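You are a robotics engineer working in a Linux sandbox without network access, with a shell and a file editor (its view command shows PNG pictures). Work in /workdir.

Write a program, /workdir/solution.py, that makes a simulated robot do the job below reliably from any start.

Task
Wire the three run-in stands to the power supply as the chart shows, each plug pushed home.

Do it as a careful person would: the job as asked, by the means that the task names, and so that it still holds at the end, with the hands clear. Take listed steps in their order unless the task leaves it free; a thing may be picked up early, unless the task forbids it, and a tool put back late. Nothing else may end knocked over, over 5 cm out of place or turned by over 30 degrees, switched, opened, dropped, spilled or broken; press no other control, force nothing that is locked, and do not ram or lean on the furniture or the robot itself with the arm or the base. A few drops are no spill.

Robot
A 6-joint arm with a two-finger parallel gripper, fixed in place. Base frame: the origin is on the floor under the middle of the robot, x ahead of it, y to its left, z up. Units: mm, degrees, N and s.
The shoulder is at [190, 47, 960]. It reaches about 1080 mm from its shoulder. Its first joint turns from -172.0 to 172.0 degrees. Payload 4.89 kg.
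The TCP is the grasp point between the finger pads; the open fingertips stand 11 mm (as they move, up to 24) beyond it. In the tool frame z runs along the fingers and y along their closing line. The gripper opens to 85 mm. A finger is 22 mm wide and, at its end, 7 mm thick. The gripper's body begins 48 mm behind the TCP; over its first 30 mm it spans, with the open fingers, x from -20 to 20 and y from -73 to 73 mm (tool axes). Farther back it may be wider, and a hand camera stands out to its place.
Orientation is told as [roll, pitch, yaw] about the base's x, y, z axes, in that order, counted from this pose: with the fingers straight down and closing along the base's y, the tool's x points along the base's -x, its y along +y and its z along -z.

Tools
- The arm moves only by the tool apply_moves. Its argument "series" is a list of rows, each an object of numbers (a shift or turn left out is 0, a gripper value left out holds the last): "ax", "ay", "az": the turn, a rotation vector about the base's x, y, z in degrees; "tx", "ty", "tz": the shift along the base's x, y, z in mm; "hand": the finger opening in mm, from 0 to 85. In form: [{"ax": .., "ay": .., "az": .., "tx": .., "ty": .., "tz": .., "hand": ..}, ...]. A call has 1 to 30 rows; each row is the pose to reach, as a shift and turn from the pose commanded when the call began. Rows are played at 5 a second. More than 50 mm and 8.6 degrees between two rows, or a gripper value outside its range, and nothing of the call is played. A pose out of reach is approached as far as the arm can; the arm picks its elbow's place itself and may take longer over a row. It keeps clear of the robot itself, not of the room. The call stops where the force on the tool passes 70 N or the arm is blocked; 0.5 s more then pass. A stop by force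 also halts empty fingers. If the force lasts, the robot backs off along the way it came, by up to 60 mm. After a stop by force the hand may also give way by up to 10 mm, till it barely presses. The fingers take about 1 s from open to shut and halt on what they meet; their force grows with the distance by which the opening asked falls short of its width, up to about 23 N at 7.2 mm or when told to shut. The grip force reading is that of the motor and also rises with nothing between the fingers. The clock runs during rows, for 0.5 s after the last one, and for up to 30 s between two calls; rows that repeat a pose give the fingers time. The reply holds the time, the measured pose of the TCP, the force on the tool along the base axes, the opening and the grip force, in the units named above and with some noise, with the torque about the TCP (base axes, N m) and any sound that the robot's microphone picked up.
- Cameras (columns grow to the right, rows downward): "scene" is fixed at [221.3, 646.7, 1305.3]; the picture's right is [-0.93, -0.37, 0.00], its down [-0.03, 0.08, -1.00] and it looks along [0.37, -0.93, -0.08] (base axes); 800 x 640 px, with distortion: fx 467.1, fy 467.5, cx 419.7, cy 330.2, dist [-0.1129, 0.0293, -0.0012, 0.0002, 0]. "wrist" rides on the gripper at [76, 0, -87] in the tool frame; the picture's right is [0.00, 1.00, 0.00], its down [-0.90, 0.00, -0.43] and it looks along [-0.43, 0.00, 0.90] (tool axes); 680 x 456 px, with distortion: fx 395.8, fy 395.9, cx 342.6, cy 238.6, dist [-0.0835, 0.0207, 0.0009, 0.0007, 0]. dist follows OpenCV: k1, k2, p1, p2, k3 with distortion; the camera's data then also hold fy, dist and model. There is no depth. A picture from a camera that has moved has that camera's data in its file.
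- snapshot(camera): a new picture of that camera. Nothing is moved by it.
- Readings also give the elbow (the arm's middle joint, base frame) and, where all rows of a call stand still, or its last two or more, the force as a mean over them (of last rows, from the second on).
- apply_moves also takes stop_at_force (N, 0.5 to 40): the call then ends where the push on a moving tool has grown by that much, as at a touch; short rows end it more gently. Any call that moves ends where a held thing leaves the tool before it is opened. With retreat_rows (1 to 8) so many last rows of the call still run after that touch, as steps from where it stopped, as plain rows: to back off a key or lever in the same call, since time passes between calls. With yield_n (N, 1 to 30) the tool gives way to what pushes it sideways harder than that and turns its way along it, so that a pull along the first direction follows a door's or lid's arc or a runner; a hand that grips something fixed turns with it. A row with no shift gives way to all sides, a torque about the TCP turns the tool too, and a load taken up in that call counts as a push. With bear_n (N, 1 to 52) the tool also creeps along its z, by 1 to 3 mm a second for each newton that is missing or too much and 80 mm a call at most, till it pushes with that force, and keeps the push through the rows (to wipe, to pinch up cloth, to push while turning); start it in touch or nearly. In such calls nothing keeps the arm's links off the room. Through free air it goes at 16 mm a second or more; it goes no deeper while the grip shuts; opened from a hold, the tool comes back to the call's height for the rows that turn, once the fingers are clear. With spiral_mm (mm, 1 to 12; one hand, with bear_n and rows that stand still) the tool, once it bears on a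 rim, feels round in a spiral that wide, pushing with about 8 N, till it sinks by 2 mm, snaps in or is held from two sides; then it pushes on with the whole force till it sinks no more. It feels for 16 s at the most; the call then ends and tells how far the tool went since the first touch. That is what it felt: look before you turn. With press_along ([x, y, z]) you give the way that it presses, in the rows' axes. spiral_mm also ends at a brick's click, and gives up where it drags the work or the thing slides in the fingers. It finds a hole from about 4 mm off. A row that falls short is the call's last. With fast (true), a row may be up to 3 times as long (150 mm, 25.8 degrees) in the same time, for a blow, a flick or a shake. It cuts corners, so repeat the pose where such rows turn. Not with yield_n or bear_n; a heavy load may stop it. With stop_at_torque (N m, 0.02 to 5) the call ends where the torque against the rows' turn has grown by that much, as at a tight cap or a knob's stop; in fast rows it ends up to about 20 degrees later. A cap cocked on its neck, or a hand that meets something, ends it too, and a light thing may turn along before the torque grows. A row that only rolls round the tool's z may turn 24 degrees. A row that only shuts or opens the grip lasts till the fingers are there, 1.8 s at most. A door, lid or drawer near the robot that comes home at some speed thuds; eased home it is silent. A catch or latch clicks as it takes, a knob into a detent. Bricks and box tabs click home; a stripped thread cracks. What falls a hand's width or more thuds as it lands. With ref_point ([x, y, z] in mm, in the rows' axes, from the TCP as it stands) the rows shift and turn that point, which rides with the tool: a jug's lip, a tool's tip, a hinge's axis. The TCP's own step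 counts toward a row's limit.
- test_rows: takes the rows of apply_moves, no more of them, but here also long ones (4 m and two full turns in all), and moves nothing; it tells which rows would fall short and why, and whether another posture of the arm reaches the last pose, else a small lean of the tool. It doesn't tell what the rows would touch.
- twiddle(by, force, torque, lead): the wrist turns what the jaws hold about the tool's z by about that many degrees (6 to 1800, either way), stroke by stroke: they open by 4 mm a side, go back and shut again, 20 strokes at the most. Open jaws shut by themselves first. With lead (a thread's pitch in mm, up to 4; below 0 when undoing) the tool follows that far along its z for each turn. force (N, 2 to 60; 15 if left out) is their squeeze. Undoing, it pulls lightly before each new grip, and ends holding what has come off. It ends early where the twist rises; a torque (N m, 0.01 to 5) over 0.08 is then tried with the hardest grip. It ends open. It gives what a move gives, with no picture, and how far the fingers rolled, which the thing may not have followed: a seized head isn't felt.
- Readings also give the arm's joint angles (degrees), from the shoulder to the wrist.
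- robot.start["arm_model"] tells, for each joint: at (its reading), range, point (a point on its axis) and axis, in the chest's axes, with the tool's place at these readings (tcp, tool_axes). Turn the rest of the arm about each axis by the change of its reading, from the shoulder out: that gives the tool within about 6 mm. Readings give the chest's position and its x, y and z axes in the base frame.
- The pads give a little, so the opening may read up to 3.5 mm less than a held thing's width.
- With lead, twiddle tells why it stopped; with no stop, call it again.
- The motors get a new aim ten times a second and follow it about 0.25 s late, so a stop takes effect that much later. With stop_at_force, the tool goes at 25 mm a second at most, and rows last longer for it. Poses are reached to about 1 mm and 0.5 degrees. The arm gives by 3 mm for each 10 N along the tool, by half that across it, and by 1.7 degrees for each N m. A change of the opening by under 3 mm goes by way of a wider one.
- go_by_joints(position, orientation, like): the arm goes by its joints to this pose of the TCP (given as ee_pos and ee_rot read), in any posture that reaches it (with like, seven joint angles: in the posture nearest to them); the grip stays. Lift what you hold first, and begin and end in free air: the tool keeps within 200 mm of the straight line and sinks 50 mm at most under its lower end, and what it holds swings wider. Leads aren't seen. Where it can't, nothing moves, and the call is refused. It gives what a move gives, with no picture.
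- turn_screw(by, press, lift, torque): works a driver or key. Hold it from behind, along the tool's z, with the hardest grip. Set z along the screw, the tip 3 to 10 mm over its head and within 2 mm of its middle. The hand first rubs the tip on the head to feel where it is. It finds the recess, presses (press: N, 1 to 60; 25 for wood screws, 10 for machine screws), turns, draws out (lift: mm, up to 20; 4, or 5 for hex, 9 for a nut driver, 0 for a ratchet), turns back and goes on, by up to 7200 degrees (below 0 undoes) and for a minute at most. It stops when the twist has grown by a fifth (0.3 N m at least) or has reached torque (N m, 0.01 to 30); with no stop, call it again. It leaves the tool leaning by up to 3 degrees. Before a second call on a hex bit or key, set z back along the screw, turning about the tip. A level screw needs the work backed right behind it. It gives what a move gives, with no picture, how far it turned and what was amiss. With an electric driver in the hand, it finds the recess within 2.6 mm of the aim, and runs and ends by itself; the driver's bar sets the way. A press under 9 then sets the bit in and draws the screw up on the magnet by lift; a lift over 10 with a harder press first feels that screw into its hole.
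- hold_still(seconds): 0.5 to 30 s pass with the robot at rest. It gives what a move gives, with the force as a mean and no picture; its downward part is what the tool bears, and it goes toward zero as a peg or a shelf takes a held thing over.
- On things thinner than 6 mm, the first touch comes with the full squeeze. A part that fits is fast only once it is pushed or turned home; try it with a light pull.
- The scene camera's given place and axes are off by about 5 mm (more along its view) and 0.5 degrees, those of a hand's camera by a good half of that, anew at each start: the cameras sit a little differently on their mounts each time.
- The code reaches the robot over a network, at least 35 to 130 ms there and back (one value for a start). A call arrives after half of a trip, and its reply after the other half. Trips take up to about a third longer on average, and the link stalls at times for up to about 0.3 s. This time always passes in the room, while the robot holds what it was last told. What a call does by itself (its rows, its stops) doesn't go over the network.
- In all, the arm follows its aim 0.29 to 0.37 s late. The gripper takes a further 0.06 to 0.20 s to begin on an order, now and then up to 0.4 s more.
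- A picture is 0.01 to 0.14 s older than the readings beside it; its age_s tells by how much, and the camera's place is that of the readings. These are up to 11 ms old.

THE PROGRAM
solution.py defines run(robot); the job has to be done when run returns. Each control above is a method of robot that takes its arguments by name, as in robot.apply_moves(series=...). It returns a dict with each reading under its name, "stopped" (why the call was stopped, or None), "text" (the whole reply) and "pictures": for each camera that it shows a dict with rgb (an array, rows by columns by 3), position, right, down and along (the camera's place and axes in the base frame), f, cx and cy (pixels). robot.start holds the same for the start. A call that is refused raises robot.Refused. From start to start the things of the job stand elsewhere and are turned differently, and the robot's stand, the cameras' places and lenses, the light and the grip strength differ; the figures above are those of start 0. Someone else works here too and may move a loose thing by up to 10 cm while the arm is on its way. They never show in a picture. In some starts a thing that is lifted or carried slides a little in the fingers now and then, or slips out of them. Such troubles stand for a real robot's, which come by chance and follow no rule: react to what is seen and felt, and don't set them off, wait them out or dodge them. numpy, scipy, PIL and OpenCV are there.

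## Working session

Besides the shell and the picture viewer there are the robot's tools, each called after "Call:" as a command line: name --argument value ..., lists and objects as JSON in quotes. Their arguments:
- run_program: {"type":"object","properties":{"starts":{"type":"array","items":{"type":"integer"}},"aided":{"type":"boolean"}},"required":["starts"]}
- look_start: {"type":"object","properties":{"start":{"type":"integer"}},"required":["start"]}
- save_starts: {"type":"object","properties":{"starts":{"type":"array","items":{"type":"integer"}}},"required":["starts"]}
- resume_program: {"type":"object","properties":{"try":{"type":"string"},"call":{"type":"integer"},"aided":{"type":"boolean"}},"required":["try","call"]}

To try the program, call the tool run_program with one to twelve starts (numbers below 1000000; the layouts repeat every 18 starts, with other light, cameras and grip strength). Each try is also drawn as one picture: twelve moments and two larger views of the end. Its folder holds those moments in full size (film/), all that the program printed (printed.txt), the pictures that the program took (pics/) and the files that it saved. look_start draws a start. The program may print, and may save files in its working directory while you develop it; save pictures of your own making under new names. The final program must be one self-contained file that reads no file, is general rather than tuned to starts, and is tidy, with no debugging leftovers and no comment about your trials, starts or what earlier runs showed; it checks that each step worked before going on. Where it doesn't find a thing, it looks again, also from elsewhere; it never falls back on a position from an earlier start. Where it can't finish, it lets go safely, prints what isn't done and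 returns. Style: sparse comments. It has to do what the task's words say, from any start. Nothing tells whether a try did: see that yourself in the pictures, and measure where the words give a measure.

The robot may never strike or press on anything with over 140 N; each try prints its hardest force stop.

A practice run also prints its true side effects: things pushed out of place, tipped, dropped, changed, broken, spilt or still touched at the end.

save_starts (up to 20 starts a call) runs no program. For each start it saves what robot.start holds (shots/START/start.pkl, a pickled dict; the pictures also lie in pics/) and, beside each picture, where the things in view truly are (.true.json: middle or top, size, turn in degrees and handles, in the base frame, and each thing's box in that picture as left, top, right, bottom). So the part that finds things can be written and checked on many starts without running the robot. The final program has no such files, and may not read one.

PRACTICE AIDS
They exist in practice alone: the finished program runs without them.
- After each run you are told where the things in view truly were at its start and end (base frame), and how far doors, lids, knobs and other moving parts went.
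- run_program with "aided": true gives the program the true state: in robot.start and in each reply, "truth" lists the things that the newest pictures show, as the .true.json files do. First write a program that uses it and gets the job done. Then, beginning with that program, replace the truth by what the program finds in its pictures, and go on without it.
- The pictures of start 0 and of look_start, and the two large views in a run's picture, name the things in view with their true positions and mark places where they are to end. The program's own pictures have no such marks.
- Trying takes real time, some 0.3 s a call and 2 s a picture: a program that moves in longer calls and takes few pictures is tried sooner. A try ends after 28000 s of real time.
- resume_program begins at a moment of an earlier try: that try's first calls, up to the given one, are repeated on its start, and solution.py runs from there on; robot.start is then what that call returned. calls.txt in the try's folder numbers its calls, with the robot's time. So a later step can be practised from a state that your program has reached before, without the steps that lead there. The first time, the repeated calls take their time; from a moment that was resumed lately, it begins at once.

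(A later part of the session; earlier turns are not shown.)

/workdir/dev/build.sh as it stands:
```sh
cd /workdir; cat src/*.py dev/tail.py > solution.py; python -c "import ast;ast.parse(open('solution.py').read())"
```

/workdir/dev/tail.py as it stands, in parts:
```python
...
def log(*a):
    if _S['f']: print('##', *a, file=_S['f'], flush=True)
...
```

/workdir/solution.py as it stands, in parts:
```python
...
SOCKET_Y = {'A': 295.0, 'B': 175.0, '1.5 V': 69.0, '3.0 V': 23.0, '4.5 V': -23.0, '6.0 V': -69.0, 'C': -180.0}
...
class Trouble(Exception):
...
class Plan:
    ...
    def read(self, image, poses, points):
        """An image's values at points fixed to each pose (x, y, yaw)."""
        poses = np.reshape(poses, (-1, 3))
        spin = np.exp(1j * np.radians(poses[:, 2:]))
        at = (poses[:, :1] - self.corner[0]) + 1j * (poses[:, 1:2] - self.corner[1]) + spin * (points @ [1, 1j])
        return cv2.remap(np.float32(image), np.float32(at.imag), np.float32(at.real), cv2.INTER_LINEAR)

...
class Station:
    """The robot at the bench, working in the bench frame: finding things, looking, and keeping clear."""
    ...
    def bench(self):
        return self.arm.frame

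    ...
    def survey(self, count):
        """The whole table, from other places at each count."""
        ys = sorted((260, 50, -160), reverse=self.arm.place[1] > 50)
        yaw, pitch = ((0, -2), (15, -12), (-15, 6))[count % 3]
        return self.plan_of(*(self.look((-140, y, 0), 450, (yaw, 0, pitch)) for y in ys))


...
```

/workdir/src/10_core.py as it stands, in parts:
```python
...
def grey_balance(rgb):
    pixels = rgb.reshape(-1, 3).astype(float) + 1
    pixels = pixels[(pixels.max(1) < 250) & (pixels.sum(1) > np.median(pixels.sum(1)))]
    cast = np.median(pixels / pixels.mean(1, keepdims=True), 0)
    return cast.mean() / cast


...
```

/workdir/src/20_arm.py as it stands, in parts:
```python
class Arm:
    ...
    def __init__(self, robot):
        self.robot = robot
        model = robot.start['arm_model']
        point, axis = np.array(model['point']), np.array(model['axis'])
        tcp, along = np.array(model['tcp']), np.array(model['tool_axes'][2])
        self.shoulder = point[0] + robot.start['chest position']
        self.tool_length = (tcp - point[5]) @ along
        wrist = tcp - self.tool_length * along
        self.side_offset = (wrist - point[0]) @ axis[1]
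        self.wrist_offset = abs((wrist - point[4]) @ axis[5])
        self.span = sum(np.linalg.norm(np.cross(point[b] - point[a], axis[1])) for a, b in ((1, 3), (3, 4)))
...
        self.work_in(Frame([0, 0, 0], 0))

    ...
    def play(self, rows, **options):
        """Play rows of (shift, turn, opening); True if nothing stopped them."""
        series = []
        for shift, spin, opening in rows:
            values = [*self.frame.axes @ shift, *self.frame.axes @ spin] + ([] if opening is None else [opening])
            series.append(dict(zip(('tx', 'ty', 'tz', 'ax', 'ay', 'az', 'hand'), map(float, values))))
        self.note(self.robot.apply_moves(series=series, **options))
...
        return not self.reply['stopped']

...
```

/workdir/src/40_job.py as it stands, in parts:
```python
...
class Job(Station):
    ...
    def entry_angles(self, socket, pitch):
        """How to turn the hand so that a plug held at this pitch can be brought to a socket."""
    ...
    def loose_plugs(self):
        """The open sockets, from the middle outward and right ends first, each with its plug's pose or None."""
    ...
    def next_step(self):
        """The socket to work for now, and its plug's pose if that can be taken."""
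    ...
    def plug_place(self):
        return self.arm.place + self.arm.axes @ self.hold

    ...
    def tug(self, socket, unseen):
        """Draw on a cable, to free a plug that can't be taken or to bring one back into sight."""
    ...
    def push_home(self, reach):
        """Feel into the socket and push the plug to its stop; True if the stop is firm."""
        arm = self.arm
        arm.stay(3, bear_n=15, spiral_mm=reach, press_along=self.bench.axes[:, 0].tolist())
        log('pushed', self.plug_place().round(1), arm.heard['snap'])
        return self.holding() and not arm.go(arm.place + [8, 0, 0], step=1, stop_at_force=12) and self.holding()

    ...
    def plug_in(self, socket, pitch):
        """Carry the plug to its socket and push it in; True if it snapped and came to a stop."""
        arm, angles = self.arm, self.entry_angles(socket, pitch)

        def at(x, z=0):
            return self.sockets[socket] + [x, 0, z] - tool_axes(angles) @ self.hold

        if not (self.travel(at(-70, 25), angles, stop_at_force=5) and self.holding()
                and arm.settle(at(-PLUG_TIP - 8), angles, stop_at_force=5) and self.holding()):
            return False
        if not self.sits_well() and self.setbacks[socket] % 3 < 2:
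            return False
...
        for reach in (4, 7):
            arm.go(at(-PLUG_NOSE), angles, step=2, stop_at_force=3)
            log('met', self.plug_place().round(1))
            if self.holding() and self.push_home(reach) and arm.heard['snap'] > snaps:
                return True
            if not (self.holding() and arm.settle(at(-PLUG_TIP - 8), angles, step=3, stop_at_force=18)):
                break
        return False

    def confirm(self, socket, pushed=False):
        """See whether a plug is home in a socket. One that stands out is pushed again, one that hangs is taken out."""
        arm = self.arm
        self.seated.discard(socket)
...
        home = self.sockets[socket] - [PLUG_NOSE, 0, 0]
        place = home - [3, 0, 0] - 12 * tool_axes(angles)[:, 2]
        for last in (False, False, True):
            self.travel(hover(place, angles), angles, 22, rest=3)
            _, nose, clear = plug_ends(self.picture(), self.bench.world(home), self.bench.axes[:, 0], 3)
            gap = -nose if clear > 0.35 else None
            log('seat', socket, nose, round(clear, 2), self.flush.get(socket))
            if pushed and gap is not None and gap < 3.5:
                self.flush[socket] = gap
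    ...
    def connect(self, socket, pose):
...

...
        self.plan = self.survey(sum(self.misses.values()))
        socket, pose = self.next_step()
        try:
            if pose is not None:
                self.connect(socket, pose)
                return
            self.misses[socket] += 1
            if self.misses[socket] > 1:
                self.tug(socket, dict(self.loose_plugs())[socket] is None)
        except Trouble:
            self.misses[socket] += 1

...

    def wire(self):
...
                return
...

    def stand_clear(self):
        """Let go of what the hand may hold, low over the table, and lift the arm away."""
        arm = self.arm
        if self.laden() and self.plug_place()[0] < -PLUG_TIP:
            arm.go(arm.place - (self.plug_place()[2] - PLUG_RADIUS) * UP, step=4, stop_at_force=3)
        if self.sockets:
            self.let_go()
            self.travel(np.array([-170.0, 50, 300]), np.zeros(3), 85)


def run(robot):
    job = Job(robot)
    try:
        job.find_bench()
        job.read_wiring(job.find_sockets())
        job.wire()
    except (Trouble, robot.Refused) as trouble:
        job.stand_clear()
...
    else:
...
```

```bash
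cd /workdir && grep "pop\|FAULT pull" runs/014_start48/log.txt | cut -c1-130; python - <<'E'
s=open('src/20_arm.py').read()
s=s.replace("self.reply, self.snaps = robot.start, 0","self.reply, self.heard = robot.start, Counter()")
s=s.replace("        self.snaps += 'snap' in self.reply['text']\n","        self.heard.update(sound for sound in ('snap', 'pop') if sound in self.reply['text'])\n")
open('src/20_arm.py','w').write(s)
s=open('src/40_job.py').read()
s=s.replace("self.plug_place().round(1), arm.snaps)","self.plug_place().round(1), arm.heard['snap'])")
s=s.replace("snaps = arm.snaps\n","snaps = arm.heard['snap']\n").replace("arm.snaps > snaps","arm.heard['snap'] > snaps")
old=s[s.index("    def wire(self):"):s.index("    def stand_clear(self):")]
new='''    def advance(self):
        """Look the table over and work for one more socket."""
        self.plan = self.survey(sum(self.misses.values()))
        socket, pose = self.next_step()
        try:
            if pose is not None:
                self.connect(socket, pose)
                return
            self.misses[socket] += 1
            if self.misses[socket] > 1:
                self.tug(socket, dict(self.loose_plugs())[socket] is None)
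        except Trouble:
            self.misses[socket] += 1

    def all_home(self):
        """Look at each socket once more and draw back; True if all plugs are home and none was heard coming out."""
        pops = self.arm.heard['pop']
        home = [self.confirm(socket) for socket in sorted(self.wiring, key=SOCKET_Y.get, reverse=True)]
        self.stand_clear()
        return all(home) and self.arm.heard['pop'] == pops

    def wire(self):
        for _ in range(50):
            if len(self.seated) < len(self.wiring):
                self.advance()
            elif self.all_home():
                return
        raise Trouble('too many attempts failed')

'''
s=s.replace(old,new)
s=s.replace("""        print('Stopped:', trouble)
    job.stand_clear()
    missing = [f'{job.wiring[s]} lead in {s}' for s in job.wiring if s not in job.seated]
    print('Not done: ' + (', '.join(missing) or 'the wiring') if missing or not job.wiring else 'All plugs are home.')
""","""        job.stand_clear()
        missing = [f'{lead} lead in {socket}' for socket, lead in job.wiring.items() if socket not in job.seated]
        print(f'Stopped: {trouble}. Not done:', ', '.join(missing) or ('the last check' if job.wiring else 'all wiring'))
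    else:
        print('All plugs are home.')
""")
s=s.replace("""        angles = next(a for a in (self.entry_angles(socket, pitch) for pitch in (-6, -12, -18)) if a is not None)
""","""        ways = (self.entry_angles(socket, pitch) for pitch in (-6, -12, -18))
        angles = next((way for way in ways if way is not None), np.array([0.0, 0, -18]))
""")
open('src/40_job.py','w').write(s)
E
cat > dev/final.sh <<'E'
cd /workdir; cat src/*.py | grep -v '^ *log(' > solution.py; python -c "import ast;ast.parse(open('solution.py').read())"
awk 'length>120{print FILENAME": "FNR": too long"}' solution.py; python -m pyflakes solution.py 2>&1 | head
E
sh dev/final.sh; wc -l solution.py; sed -n '/def confirm/,/def connect/p' solution.py
```

```text
## FAULT pull A 3.5
## FAULT pull 4.5 V 5
## FAULT pull B 7
215 400.5 apply13  p[ -28.9 -179.8   48.7] a[-0.1 -0.5 -5.9] F[-0.1  0.1  0.1] w12.0 heard: pop
## FAULT pull C 9.5
221 418.0 apply18  p[-33.3 -68.5  48.1] a[ 0.4  0.1 -6.1] F[-0.  -0.  -0.2] w12.1 heard: pop
## FAULT pull 6.0 V 14
solution.py: 1117: too long
python3.13: No module named pyflakes
1119 solution.py
    def confirm(self, socket, pushed=False):
        """See whether a plug is home in a socket. One that stands out is pushed again, one that hangs is taken out."""
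        arm = self.arm
        self.seated.discard(socket)
        ways = (self.entry_angles(socket, pitch) for pitch in (-6, -12, -18))
        angles = next((way for way in ways if way is not None), np.array([0.0, 0, -18]))
        home = self.sockets[socket] - [PLUG_NOSE, 0, 0]
        place = home - [3, 0, 0] - 12 * tool_axes(angles)[:, 2]
        for last in (False, False, True):
            self.travel(hover(place, angles), angles, 22, rest=3)
            _, nose, clear = plug_ends(self.picture(), self.bench.world(home), self.bench.axes[:, 0], 3)
            gap = -nose if clear > 0.35 else None
            if pushed and gap is not None and gap < 3.5:
                self.flush[socket] = gap
            if gap is None and not pushed and socket not in self.flush:
                break
            if (gap is not None and gap < self.flush.get(socket, -9) + 1.3) or (last and gap is None):
                self.seated.add(socket)
                return True
            out = np.array([gap or 0, 0, 0])
            if last or not arm.settle(place - out, angles, step=10, stop_at_force=4):
                break
            self.flip = 0
            pushed = self.close_on(home - out) and out[0] < 7 and self.push_home(2)
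            if self.laden() and not pushed:
                arm.go(arm.place - [25, 0, 0], step=3, stop_at_force=18)
                self.lay_down(socket)
                break
            self.let_go()
            if not pushed:
                break
        self.flush.pop(socket, None)
        return False

    def connect(self, socket, pose):
```

```bash
cd /workdir && python - <<'E'
s=open('src/40_job.py').read()
s=s.replace("""        print(f'Stopped: {trouble}. Not done:', ', '.join(missing) or ('the last check' if job.wiring else 'all wiring'))
""","""        undone = ', '.join(missing) or ('the last check' if job.wiring else 'all wiring')
        print(f'Stopped: {trouble}. Not done: {undone}.')
""")
open('src/40_job.py','w').write(s)
E
cat > dev/blind.py <<'E'

_fl = Station.first_looks
def _blind(self):
    for picture, height in _fl(self):
        log('first look', height)
        if height == 30: picture = dict(picture, rgb=picture['rgb'] * 0 + 90)
        yield picture, height
Station.first_looks = _blind
Job.wire = lambda self: print(self.wiring, self.bench.origin, self.bench.yaw)
E
sh dev/build.sh; cat dev/blind.py >> solution.py
```

```text
(no output)
```

Call:
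run_program --starts '[42,51,53]' --aided true

```text
start 42: the program ran to its end; ended at 30 s after 24 calls; force stops 0; side effects: none; picture: runs/016_start42/film.png
truly, at the start (base frame, mm): red lead middle [485.0, 312.0, 751.0]; red plug middle [235.0, 310.0, 754.0], turned 90.0 degrees; red plug middle [735.0, 307.0, 754.0], turned -91.0 degrees; white lead middle [547.0, 458.0, 752.0]; white plug middle [308.0, 518.0, 754.0], turned -101.0 degrees; white plug middle [786.0, 387.0, 754.0], turned 76.0 degrees; black lead middle [523.0, 460.0, 751.0]; black plug middle [274.0, 450.0, 754.0], turned 86.0 degrees; black plug middle [770.0, 468.0, 754.0], turned -92.0 degrees
truly, at the end (base frame, mm): red lead middle [485.0, 312.0, 751.0]; red plug middle [235.0, 310.0, 754.0], turned 90.0 degrees; red plug middle [735.0, 307.0, 754.0], turned -91.0 degrees; white lead middle [547.0, 458.0, 752.0]; white plug middle [308.0, 518.0, 754.0], turned -101.0 degrees; white plug middle [786.0, 387.0, 754.0], turned 76.0 degrees; black lead middle [523.0, 460.0, 751.0]; black plug middle [274.0, 450.0, 754.0], turned 86.0 degrees; black plug middle [770.0, 468.0, 754.0], turned -92.0 degrees; run-in chart middle [550.0, 738.0, 902.0], turned 0.0 degrees
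  return _methods._mean(a, axis=axis, dtype=dtype,
  ret = um.true_divide(
{'A': 'red', '4.5 V': 'red', 'B': 'white', '6.0 V': 'white', 'C': 'black', '3.0 V': 'black'} [594.76 550.24 747.34] 90.04161482872857
All plugs are home.
BAD [236. 258. 117. 194.  74. 211.] calls 23 setbacks {} misses {} cpu 3

start 51: the program ran to its end; ended at 34 s after 28 calls; force stops 0; side effects: none; picture: runs/016_start51/film.png
truly, at the start (base frame, mm): red lead middle [643.0, -155.0, 751.0]; red plug middle [459.0, 16.0, 754.0], turned 37.0 degrees; red plug middle [831.0, -321.0, 754.0], turned -133.0 degrees; white lead middle [631.0, -134.0, 751.0]; white plug middle [505.0, 80.0, 754.0], turned 31.0 degrees; white plug middle [757.0, -350.0, 754.0], turned 36.0 degrees; black lead middle [750.0, -26.0, 751.0]; black plug middle [569.0, 146.0, 754.0], turned 46.0 degrees; black plug middle [927.0, -204.0, 754.0], turned -135.0 degrees
truly, at the end (base frame, mm): red lead middle [643.0, -155.0, 751.0]; red plug middle [459.0, 16.0, 754.0], turned 37.0 degrees; red plug middle [831.0, -321.0, 754.0], turned -133.0 degrees; white lead middle [631.0, -134.0, 751.0]; white plug middle [505.0, 80.0, 754.0], turned 31.0 degrees; white plug middle [757.0, -350.0, 754.0], turned 36.0 degrees; black lead middle [750.0, -26.0, 751.0]; black plug middle [569.0, 146.0, 754.0], turned 46.0 degrees; black plug middle [927.0, -204.0, 754.0], turned -135.0 degrees; run-in chart middle [911.0, 133.0, 902.0], turned -45.0 degrees
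  return _methods._mean(a, axis=axis, dtype=dtype,
  ret = um.true_divide(
{'A': 'red', '4.5 V': 'red', 'B': 'white', '6.0 V': 'white', 'C': 'black', '3.0 V': 'black'} [809.06 -32.25 746.77] 45.01933655966875
All plugs are home.
BAD [201. 264. 172. 275.  45. 231.] calls 27 setbacks {} misses {} cpu 4

start 53: the program ran to its end; ended at 36 s after 28 calls; force stops 0; side effects: none; picture: runs/016_start53/film.png
truly, at the start (base frame, mm): red lead middle [382.0, -525.0, 751.0]; red plug middle [376.0, -275.0, 754.0], turned 1.0 degrees; red plug middle [380.0, -775.0, 754.0], turned -180.0 degrees; white lead middle [434.0, -501.0, 751.0]; white plug middle [428.0, -252.0, 754.0], turned 1.0 degrees; white plug middle [432.0, -751.0, 754.0], turned -180.0 degrees; black lead middle [544.0, -607.0, 751.0]; black plug middle [548.0, -357.0, 754.0], turned -2.0 degrees; black plug middle [532.0, -856.0, 754.0], turned 178.0 degrees
truly, at the end (base frame, mm): red lead middle [382.0, -525.0, 751.0]; red plug middle [376.0, -275.0, 754.0], turned 1.0 degrees; white lead middle [434.0, -501.0, 751.0]; white plug middle [428.0, -252.0, 754.0], turned 1.0 degrees; black lead middle [544.0, -607.0, 751.0]; black plug middle [548.0, -357.0, 754.0], turned -2.0 degrees; run-in chart middle [788.0, -550.0, 902.0], turned -90.0 degrees
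  return _methods._mean(a, axis=axis, dtype=dtype,
  ret = um.true_divide(
{'A': 'red', '4.5 V': 'red', 'B': 'white', '6.0 V': 'white', 'C': 'black', '3.0 V': 'black'} [ 599.63 -594.76  746.25] 0.017128987420642183
All plugs are home.
BAD [212. 402. 231. 441. 420. 220.] calls 27 setbacks {} misses {} cpu 3
```

```bash
cd /workdir && sed -i 's/(pixels.sum(1) > np.median(pixels.sum(1)))/(pixels.sum(1) >= np.median(pixels.sum(1)))/' src/10_core.py && sh dev/final.sh; grep -n "log(\|truth\|open(" solution.py | grep -v "np.log(" ; cp solution.py dev/final_v1.py
```

```text
python3.13: No module named pyflakes
```

Call:
run_program --starts '[1801,1804,1806,1807,1809,1811,1812,1813,1814,1815,1816,1817]'

```text
start 1801: the program ran to its end; ended at 510 s after 267 calls; force stops 0; side effects: none; picture: runs/017_start1801/film.png
truly, at the start (base frame, mm): red lead middle [402.0, -454.0, 751.0]; red plug middle [419.0, -205.0, 754.0], turned -4.0 degrees; red plug middle [378.0, -703.0, 754.0], turned 175.0 degrees; white lead middle [521.0, -460.0, 752.0]; white plug middle [514.0, -216.0, 754.0], turned -1.0 degrees; white plug middle [513.0, -709.0, 754.0], turned -176.0 degrees; black lead middle [533.0, -334.0, 751.0]; black plug middle [493.0, -88.0, 754.0], turned 8.0 degrees; black plug middle [564.0, -581.0, 754.0], turned -172.0 degrees; run-in chart middle [838.0, -400.0, 902.0], turned -90.0 degrees
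truly, at the end (base frame, mm): red lead middle [526.0, -309.0, 766.0]; red plug middle [635.0, -150.0, 785.0], turned -151.0 degrees; red plug middle [635.0, -468.0, 784.0], turned -81.0 degrees; white lead middle [512.0, -394.0, 766.0]; white plug middle [635.0, -270.0, 785.0], turned -102.0 degrees; white plug middle [635.0, -514.0, 784.0], turned -84.0 degrees; black lead middle [508.0, -525.0, 762.0]; black plug middle [635.0, -422.0, 784.0], turned 90.0 degrees; black plug middle [635.0, -625.0, 784.0], turned -71.0 degrees; run-in chart middle [838.0, -400.0, 902.0], turned -90.0 degrees
All plugs are home.

start 1804: the program ran to its end; ended at 609 s after 356 calls; force stops 0; side effects: none; picture: runs/017_start1804/film.png
truly, at the start (base frame, mm): red lead middle [341.0, -456.0, 751.0]; red plug middle [350.0, -206.0, 754.0], turned -3.0 degrees; red plug middle [324.0, -705.0, 754.0], turned 177.0 degrees; white lead middle [381.0, -504.0, 751.0]; white plug middle [382.0, -255.0, 754.0], turned -1.0 degrees; white plug middle [373.0, -754.0, 754.0], turned 179.0 degrees; black lead middle [527.0, -483.0, 751.0]; black plug middle [519.0, -234.0, 754.0], turned 1.0 degrees; black plug middle [528.0, -733.0, 754.0], turned -179.0 degrees
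truly, at the end (base frame, mm): red lead middle [426.0, -411.0, 767.0]; red plug middle [535.0, -250.0, 784.0], turned -100.0 degrees; red plug middle [535.0, -568.0, 784.0], turned -56.0 degrees; white lead middle [412.0, -494.0, 765.0]; white plug middle [535.0, -370.0, 785.0], turned -143.0 degrees; white plug middle [535.0, -614.0, 784.0], turned 60.0 degrees; black lead middle [407.0, -626.0, 764.0]; black plug middle [535.0, -522.0, 784.0], turned -94.0 degrees; black plug middle [535.0, -725.0, 784.0], turned -44.0 degrees; run-in chart middle [738.0, -500.0, 902.0], turned -90.0 degrees
All plugs are home.

start 1806: the program ran to its end; ended at 396 s after 218 calls; force stops 0; side effects: none; picture: runs/017_start1806/film.png
truly, at the start (base frame, mm): red lead middle [485.0, 312.0, 751.0]; red plug middle [235.0, 310.0, 754.0], turned 90.0 degrees; red plug middle [735.0, 307.0, 754.0], turned -91.0 degrees; white lead middle [547.0, 458.0, 752.0]; white plug middle [308.0, 518.0, 754.0], turned -101.0 degrees; white plug middle [786.0, 387.0, 754.0], turned 76.0 degrees; black lead middle [523.0, 460.0, 751.0]; black plug middle [274.0, 450.0, 754.0], turned 86.0 degrees; black plug middle [770.0, 468.0, 754.0], turned -92.0 degrees
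truly, at the end (base frame, mm): red lead middle [460.0, 426.0, 768.0]; red plug middle [300.0, 534.0, 785.0], turned -17.0 degrees; red plug middle [618.0, 535.0, 784.0], turned 21.0 degrees; white lead middle [544.0, 412.0, 764.0]; white plug middle [420.0, 535.0, 784.0], turned -13.0 degrees; white plug middle [664.0, 535.0, 784.0], turned 32.0 degrees; black lead middle [675.0, 407.0, 764.0]; black plug middle [572.0, 535.0, 785.0], turned -35.0 degrees; black plug middle [775.0, 535.0, 784.0], turned 26.0 degrees; run-in chart middle [550.0, 738.0, 902.0], turned 0.0 degrees
All plugs are home.

start 1807: the program ran to its end; ended at 347 s after 200 calls; force stops 0; side effects: none; picture: runs/017_start1807/film.png
truly, at the start (base frame, mm): red lead middle [536.0, -279.0, 754.0]; red plug middle [485.0, -35.0, 754.0], turned 12.0 degrees; red plug middle [591.0, -523.0, 754.0], turned -168.0 degrees; white lead middle [471.0, -418.0, 751.0]; white plug middle [527.0, -175.0, 754.0], turned -14.0 degrees; white plug middle [407.0, -660.0, 754.0], turned 166.0 degrees; black lead middle [548.0, -397.0, 751.0]; black plug middle [576.0, -149.0, 754.0], turned -7.0 degrees; black plug middle [512.0, -644.0, 754.0], turned 172.0 degrees; run-in chart middle [838.0, -350.0, 902.0], turned -90.0 degrees
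truly, at the end (base frame, mm): red lead middle [525.0, -259.0, 768.0]; red plug middle [635.0, -100.0, 784.0], turned -92.0 degrees; red plug middle [635.0, -418.0, 784.0], turned -82.0 degrees; white lead middle [512.0, -345.0, 765.0]; white plug middle [635.0, -220.0, 785.0], turned -110.0 degrees; white plug middle [635.0, -464.0, 784.0], turned -33.0 degrees; black lead middle [507.0, -476.0, 764.0]; black plug middle [635.0, -372.0, 783.0], turned -75.0 degrees; black plug middle [635.0, -575.0, 785.0], turned -75.0 degrees; run-in chart middle [838.0, -350.0, 902.0], turned -90.0 degrees
All plugs are home.

start 1809: the program ran to its end; ended at 351 s after 195 calls; force stops 0; side effects: none; picture: runs/017_start1809/film.png
truly, at the start (base frame, mm): red lead middle [464.0, -444.0, 751.0]; red plug middle [451.0, -196.0, 754.0], turned 7.0 degrees; white lead middle [497.0, -519.0, 752.0]; white plug middle [426.0, -284.0, 754.0], turned 24.0 degrees; black lead middle [607.0, -398.0, 751.0]; black plug middle [620.0, -149.0, 754.0], turned -4.0 degrees
truly, at the end (base frame, mm): red lead middle [576.0, -361.0, 768.0]; red plug middle [685.0, -200.0, 785.0], turned -106.0 degrees; red plug middle [685.0, -518.0, 784.0], turned -37.0 degrees; white lead middle [562.0, -445.0, 765.0]; white plug middle [685.0, -320.0, 785.0], turned -98.0 degrees; white plug middle [685.0, -564.0, 784.0], turned -43.0 degrees; black lead middle [557.0, -576.0, 764.0]; black plug middle [685.0, -472.0, 785.0], turned -104.0 degrees; black plug middle [685.0, -675.0, 784.0], turned -58.0 degrees; run-in chart middle [888.0, -395.0, 902.0], turned -90.0 degrees
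All plugs are home.

start 1811: the program ran to its end; ended at 350 s after 195 calls; force stops 0; side effects: none; picture: runs/017_start1811/film.png
truly, at the start (base frame, mm): red lead middle [497.0, -419.0, 751.0]; red plug middle [462.0, -171.0, 754.0], turned 7.0 degrees; white lead middle [608.0, -323.0, 751.0]; white plug middle [565.0, -77.0, 754.0], turned 10.0 degrees; black lead middle [618.0, -374.0, 752.0]; black plug middle [646.0, -126.0, 754.0], turned 173.0 degrees; run-in chart middle [888.0, -350.0, 902.0], turned -90.0 degrees
truly, at the end (base frame, mm): red lead middle [576.0, -260.0, 767.0]; red plug middle [684.0, -100.0, 785.0], turned -115.0 degrees; red plug middle [685.0, -418.0, 784.0], turned -72.0 degrees; white lead middle [563.0, -344.0, 763.0]; white plug middle [685.0, -220.0, 785.0], turned -124.0 degrees; white plug middle [685.0, -464.0, 784.0], turned 79.0 degrees; black lead middle [557.0, -475.0, 764.0]; black plug middle [685.0, -372.0, 784.0], turned -137.0 degrees; black plug middle [685.0, -575.0, 784.0], turned 42.0 degrees; run-in chart middle [888.0, -350.0, 902.0], turned -90.0 degrees
All plugs are home.

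start 1812: the program ran to its end; ended at 384 s after 199 calls; force stops 0; side effects: none; picture: runs/017_start1812/film.png
truly, at the start (base frame, mm): red lead middle [418.0, -403.0, 751.0]; red plug middle [395.0, -154.0, 754.0], turned 5.0 degrees; red plug middle [433.0, -652.0, 754.0], turned -176.0 degrees; white lead middle [503.0, -422.0, 751.0]; white plug middle [510.0, -174.0, 754.0], turned 0.0 degrees; white plug middle [499.0, -673.0, 754.0], turned -177.0 degrees; black lead middle [506.0, -449.0, 752.0]; black plug middle [455.0, -206.0, 754.0], turned -173.0 degrees; black plug middle [557.0, -693.0, 754.0], turned 12.0 degrees
truly, at the end (base frame, mm): red lead middle [526.0, -311.0, 768.0]; red plug middle [635.0, -150.0, 785.0], turned -96.0 degrees; red plug middle [634.0, -468.0, 784.0], turned -62.0 degrees; white lead middle [512.0, -395.0, 765.0]; white plug middle [634.0, -270.0, 785.0], turned -132.0 degrees; white plug middle [635.0, -514.0, 784.0], turned 75.0 degrees; black lead middle [507.0, -526.0, 765.0]; black plug middle [635.0, -422.0, 785.0], turned -96.0 degrees; black plug middle [635.0, -625.0, 785.0], turned -67.0 degrees; run-in chart middle [838.0, -400.0, 902.0], turned -90.0 degrees
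All plugs are home.

start 1813: the program ran to its end; ended at 400 s after 218 calls; force stops 0; side effects: none; picture: runs/017_start1813/film.png
truly, at the start (base frame, mm): red lead middle [466.0, -483.0, 751.0]; red plug middle [494.0, -235.0, 754.0], turned -7.0 degrees; red plug middle [430.0, -731.0, 754.0], turned 172.0 degrees; white lead middle [609.0, -558.0, 752.0]; white plug middle [568.0, -317.0, 754.0], turned 7.0 degrees; white plug middle [675.0, -793.0, 754.0], turned -164.0 degrees; black lead middle [615.0, -468.0, 752.0]; black plug middle [601.0, -222.0, 754.0], turned -173.0 degrees; black plug middle [617.0, -716.0, 754.0], turned -2.0 degrees
truly, at the end (base frame, mm): red lead middle [576.0, -410.0, 767.0]; red plug middle [685.0, -250.0, 784.0], turned -88.0 degrees; red plug middle [685.0, -568.0, 784.0], turned -74.0 degrees; white lead middle [562.0, -495.0, 765.0]; white plug middle [685.0, -370.0, 785.0], turned 158.0 degrees; white plug middle [685.0, -614.0, 784.0], turned -74.0 degrees; black lead middle [557.0, -621.0, 764.0]; black plug middle [685.0, -522.0, 784.0], turned -97.0 degrees; black plug middle [685.0, -725.0, 784.0], turned 84.0 degrees; run-in chart middle [888.0, -500.0, 902.0], turned -90.0 degrees
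All plugs are home.

start 1814: the program ran to its end; ended at 511 s after 275 calls; force stops 0; side effects: none; picture: runs/017_start1814/film.png
truly, at the start (base frame, mm): red lead middle [397.0, -403.0, 751.0]; red plug middle [404.0, -154.0, 754.0], turned -2.0 degrees; red plug middle [384.0, -653.0, 754.0], turned 177.0 degrees; white lead middle [622.0, -343.0, 751.0]; white plug middle [623.0, -93.0, 754.0], turned -1.0 degrees; white plug middle [613.0, -593.0, 754.0], turned 179.0 degrees; black lead middle [518.0, -398.0, 751.0]; black plug middle [461.0, -155.0, 754.0], turned 13.0 degrees; black plug middle [567.0, -643.0, 754.0], turned -168.0 degrees
truly, at the end (base frame, mm): red lead middle [526.0, -261.0, 768.0]; red plug middle [635.0, -100.0, 785.0], turned -104.0 degrees; red plug middle [634.0, -418.0, 785.0], turned -63.0 degrees; white lead middle [520.0, -343.0, 765.0]; white plug middle [634.0, -220.0, 785.0], turned 83.0 degrees; white plug middle [635.0, -464.0, 785.0], turned 97.0 degrees; black lead middle [507.0, -472.0, 765.0]; black plug middle [635.0, -372.0, 785.0], turned -100.0 degrees; black plug middle [635.0, -575.0, 784.0], turned -82.0 degrees; run-in chart middle [838.0, -350.0, 902.0], turned -90.0 degrees
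All plugs are home.

start 1815: the program ran to its end; ended at 387 s after 216 calls; force stops 0; side effects: none; picture: runs/017_start1815/film.png
truly, at the start (base frame, mm): red lead middle [643.0, -155.0, 751.0]; red plug middle [459.0, 16.0, 754.0], turned 37.0 degrees; red plug middle [831.0, -321.0, 754.0], turned -133.0 degrees; white lead middle [631.0, -134.0, 751.0]; white plug middle [505.0, 80.0, 754.0], turned 31.0 degrees; white plug middle [757.0, -350.0, 754.0], turned 36.0 degrees; black lead middle [750.0, -26.0, 751.0]; black plug middle [569.0, 146.0, 754.0], turned 46.0 degrees; black plug middle [927.0, -204.0, 754.0], turned -135.0 degrees
truly, at the end (base frame, mm): red lead middle [627.0, -24.0, 767.0]; red plug middle [590.0, 166.0, 785.0], turned -70.0 degrees; red plug middle [815.0, -59.0, 784.0], turned -31.0 degrees; white lead middle [673.0, -90.0, 766.0]; white plug middle [675.0, 81.0, 785.0], turned -67.0 degrees; white plug middle [847.0, -91.0, 784.0], turned 110.0 degrees; black lead middle [765.0, -189.0, 764.0]; black plug middle [782.0, -26.0, 785.0], turned -65.0 degrees; black plug middle [926.0, -170.0, 784.0], turned -33.0 degrees; run-in chart middle [911.0, 133.0, 902.0], turned -45.0 degrees
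All plugs are home.

start 1816: the program ran to its end; ended at 366 s after 199 calls; force stops 0; side effects: none; picture: runs/017_start1816/film.png
truly, at the start (base frame, mm): red lead middle [397.0, -605.0, 751.0]; red plug middle [400.0, -355.0, 754.0], turned -1.0 degrees; red plug middle [386.0, -855.0, 754.0], turned 178.0 degrees; white lead middle [478.0, -580.0, 751.0]; white plug middle [505.0, -332.0, 754.0], turned -7.0 degrees; white plug middle [443.0, -827.0, 754.0], turned 173.0 degrees; black lead middle [597.0, -576.0, 751.0]; black plug middle [597.0, -327.0, 754.0], turned -1.0 degrees; black plug middle [590.0, -826.0, 754.0], turned 179.0 degrees
truly, at the end (base frame, mm): red lead middle [526.0, -460.0, 767.0]; red plug middle [635.0, -300.0, 785.0], turned -109.0 degrees; red plug middle [635.0, -618.0, 784.0], turned 67.0 degrees; white lead middle [512.0, -544.0, 764.0]; white plug middle [635.0, -420.0, 785.0], turned -131.0 degrees; white plug middle [635.0, -664.0, 784.0], turned -81.0 degrees; black lead middle [508.0, -676.0, 763.0]; black plug middle [635.0, -572.0, 784.0], turned -101.0 degrees; black plug middle [634.0, -775.0, 785.0], turned 83.0 degrees; run-in chart middle [838.0, -550.0, 902.0], turned -90.0 degrees
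All plugs are home.

start 1817: the program ran to its end; ended at 357 s after 198 calls; force stops 0; side effects: none; picture: runs/017_start1817/film.png
truly, at the start (base frame, mm): red lead middle [382.0, -525.0, 751.0]; red plug middle [376.0, -275.0, 754.0], turned 1.0 degrees; white lead middle [434.0, -501.0, 751.0]; white plug middle [428.0, -252.0, 754.0], turned 1.0 degrees; black lead middle [544.0, -607.0, 751.0]; black plug middle [548.0, -357.0, 754.0], turned -2.0 degrees
truly, at the end (base frame, mm): red lead middle [475.0, -461.0, 769.0]; red plug middle [585.0, -300.0, 785.0], turned -97.0 degrees; red plug middle [585.0, -618.0, 784.0], turned -80.0 degrees; white lead middle [462.0, -545.0, 766.0]; white plug middle [585.0, -420.0, 785.0], turned -100.0 degrees; white plug middle [584.0, -664.0, 784.0], turned -75.0 degrees; black lead middle [457.0, -675.0, 765.0]; black plug middle [584.0, -572.0, 785.0], turned -98.0 degrees; black plug middle [585.0, -775.0, 784.0], turned -80.0 degrees; run-in chart middle [788.0, -550.0, 902.0], turned -90.0 degrees
All plugs are home.
```

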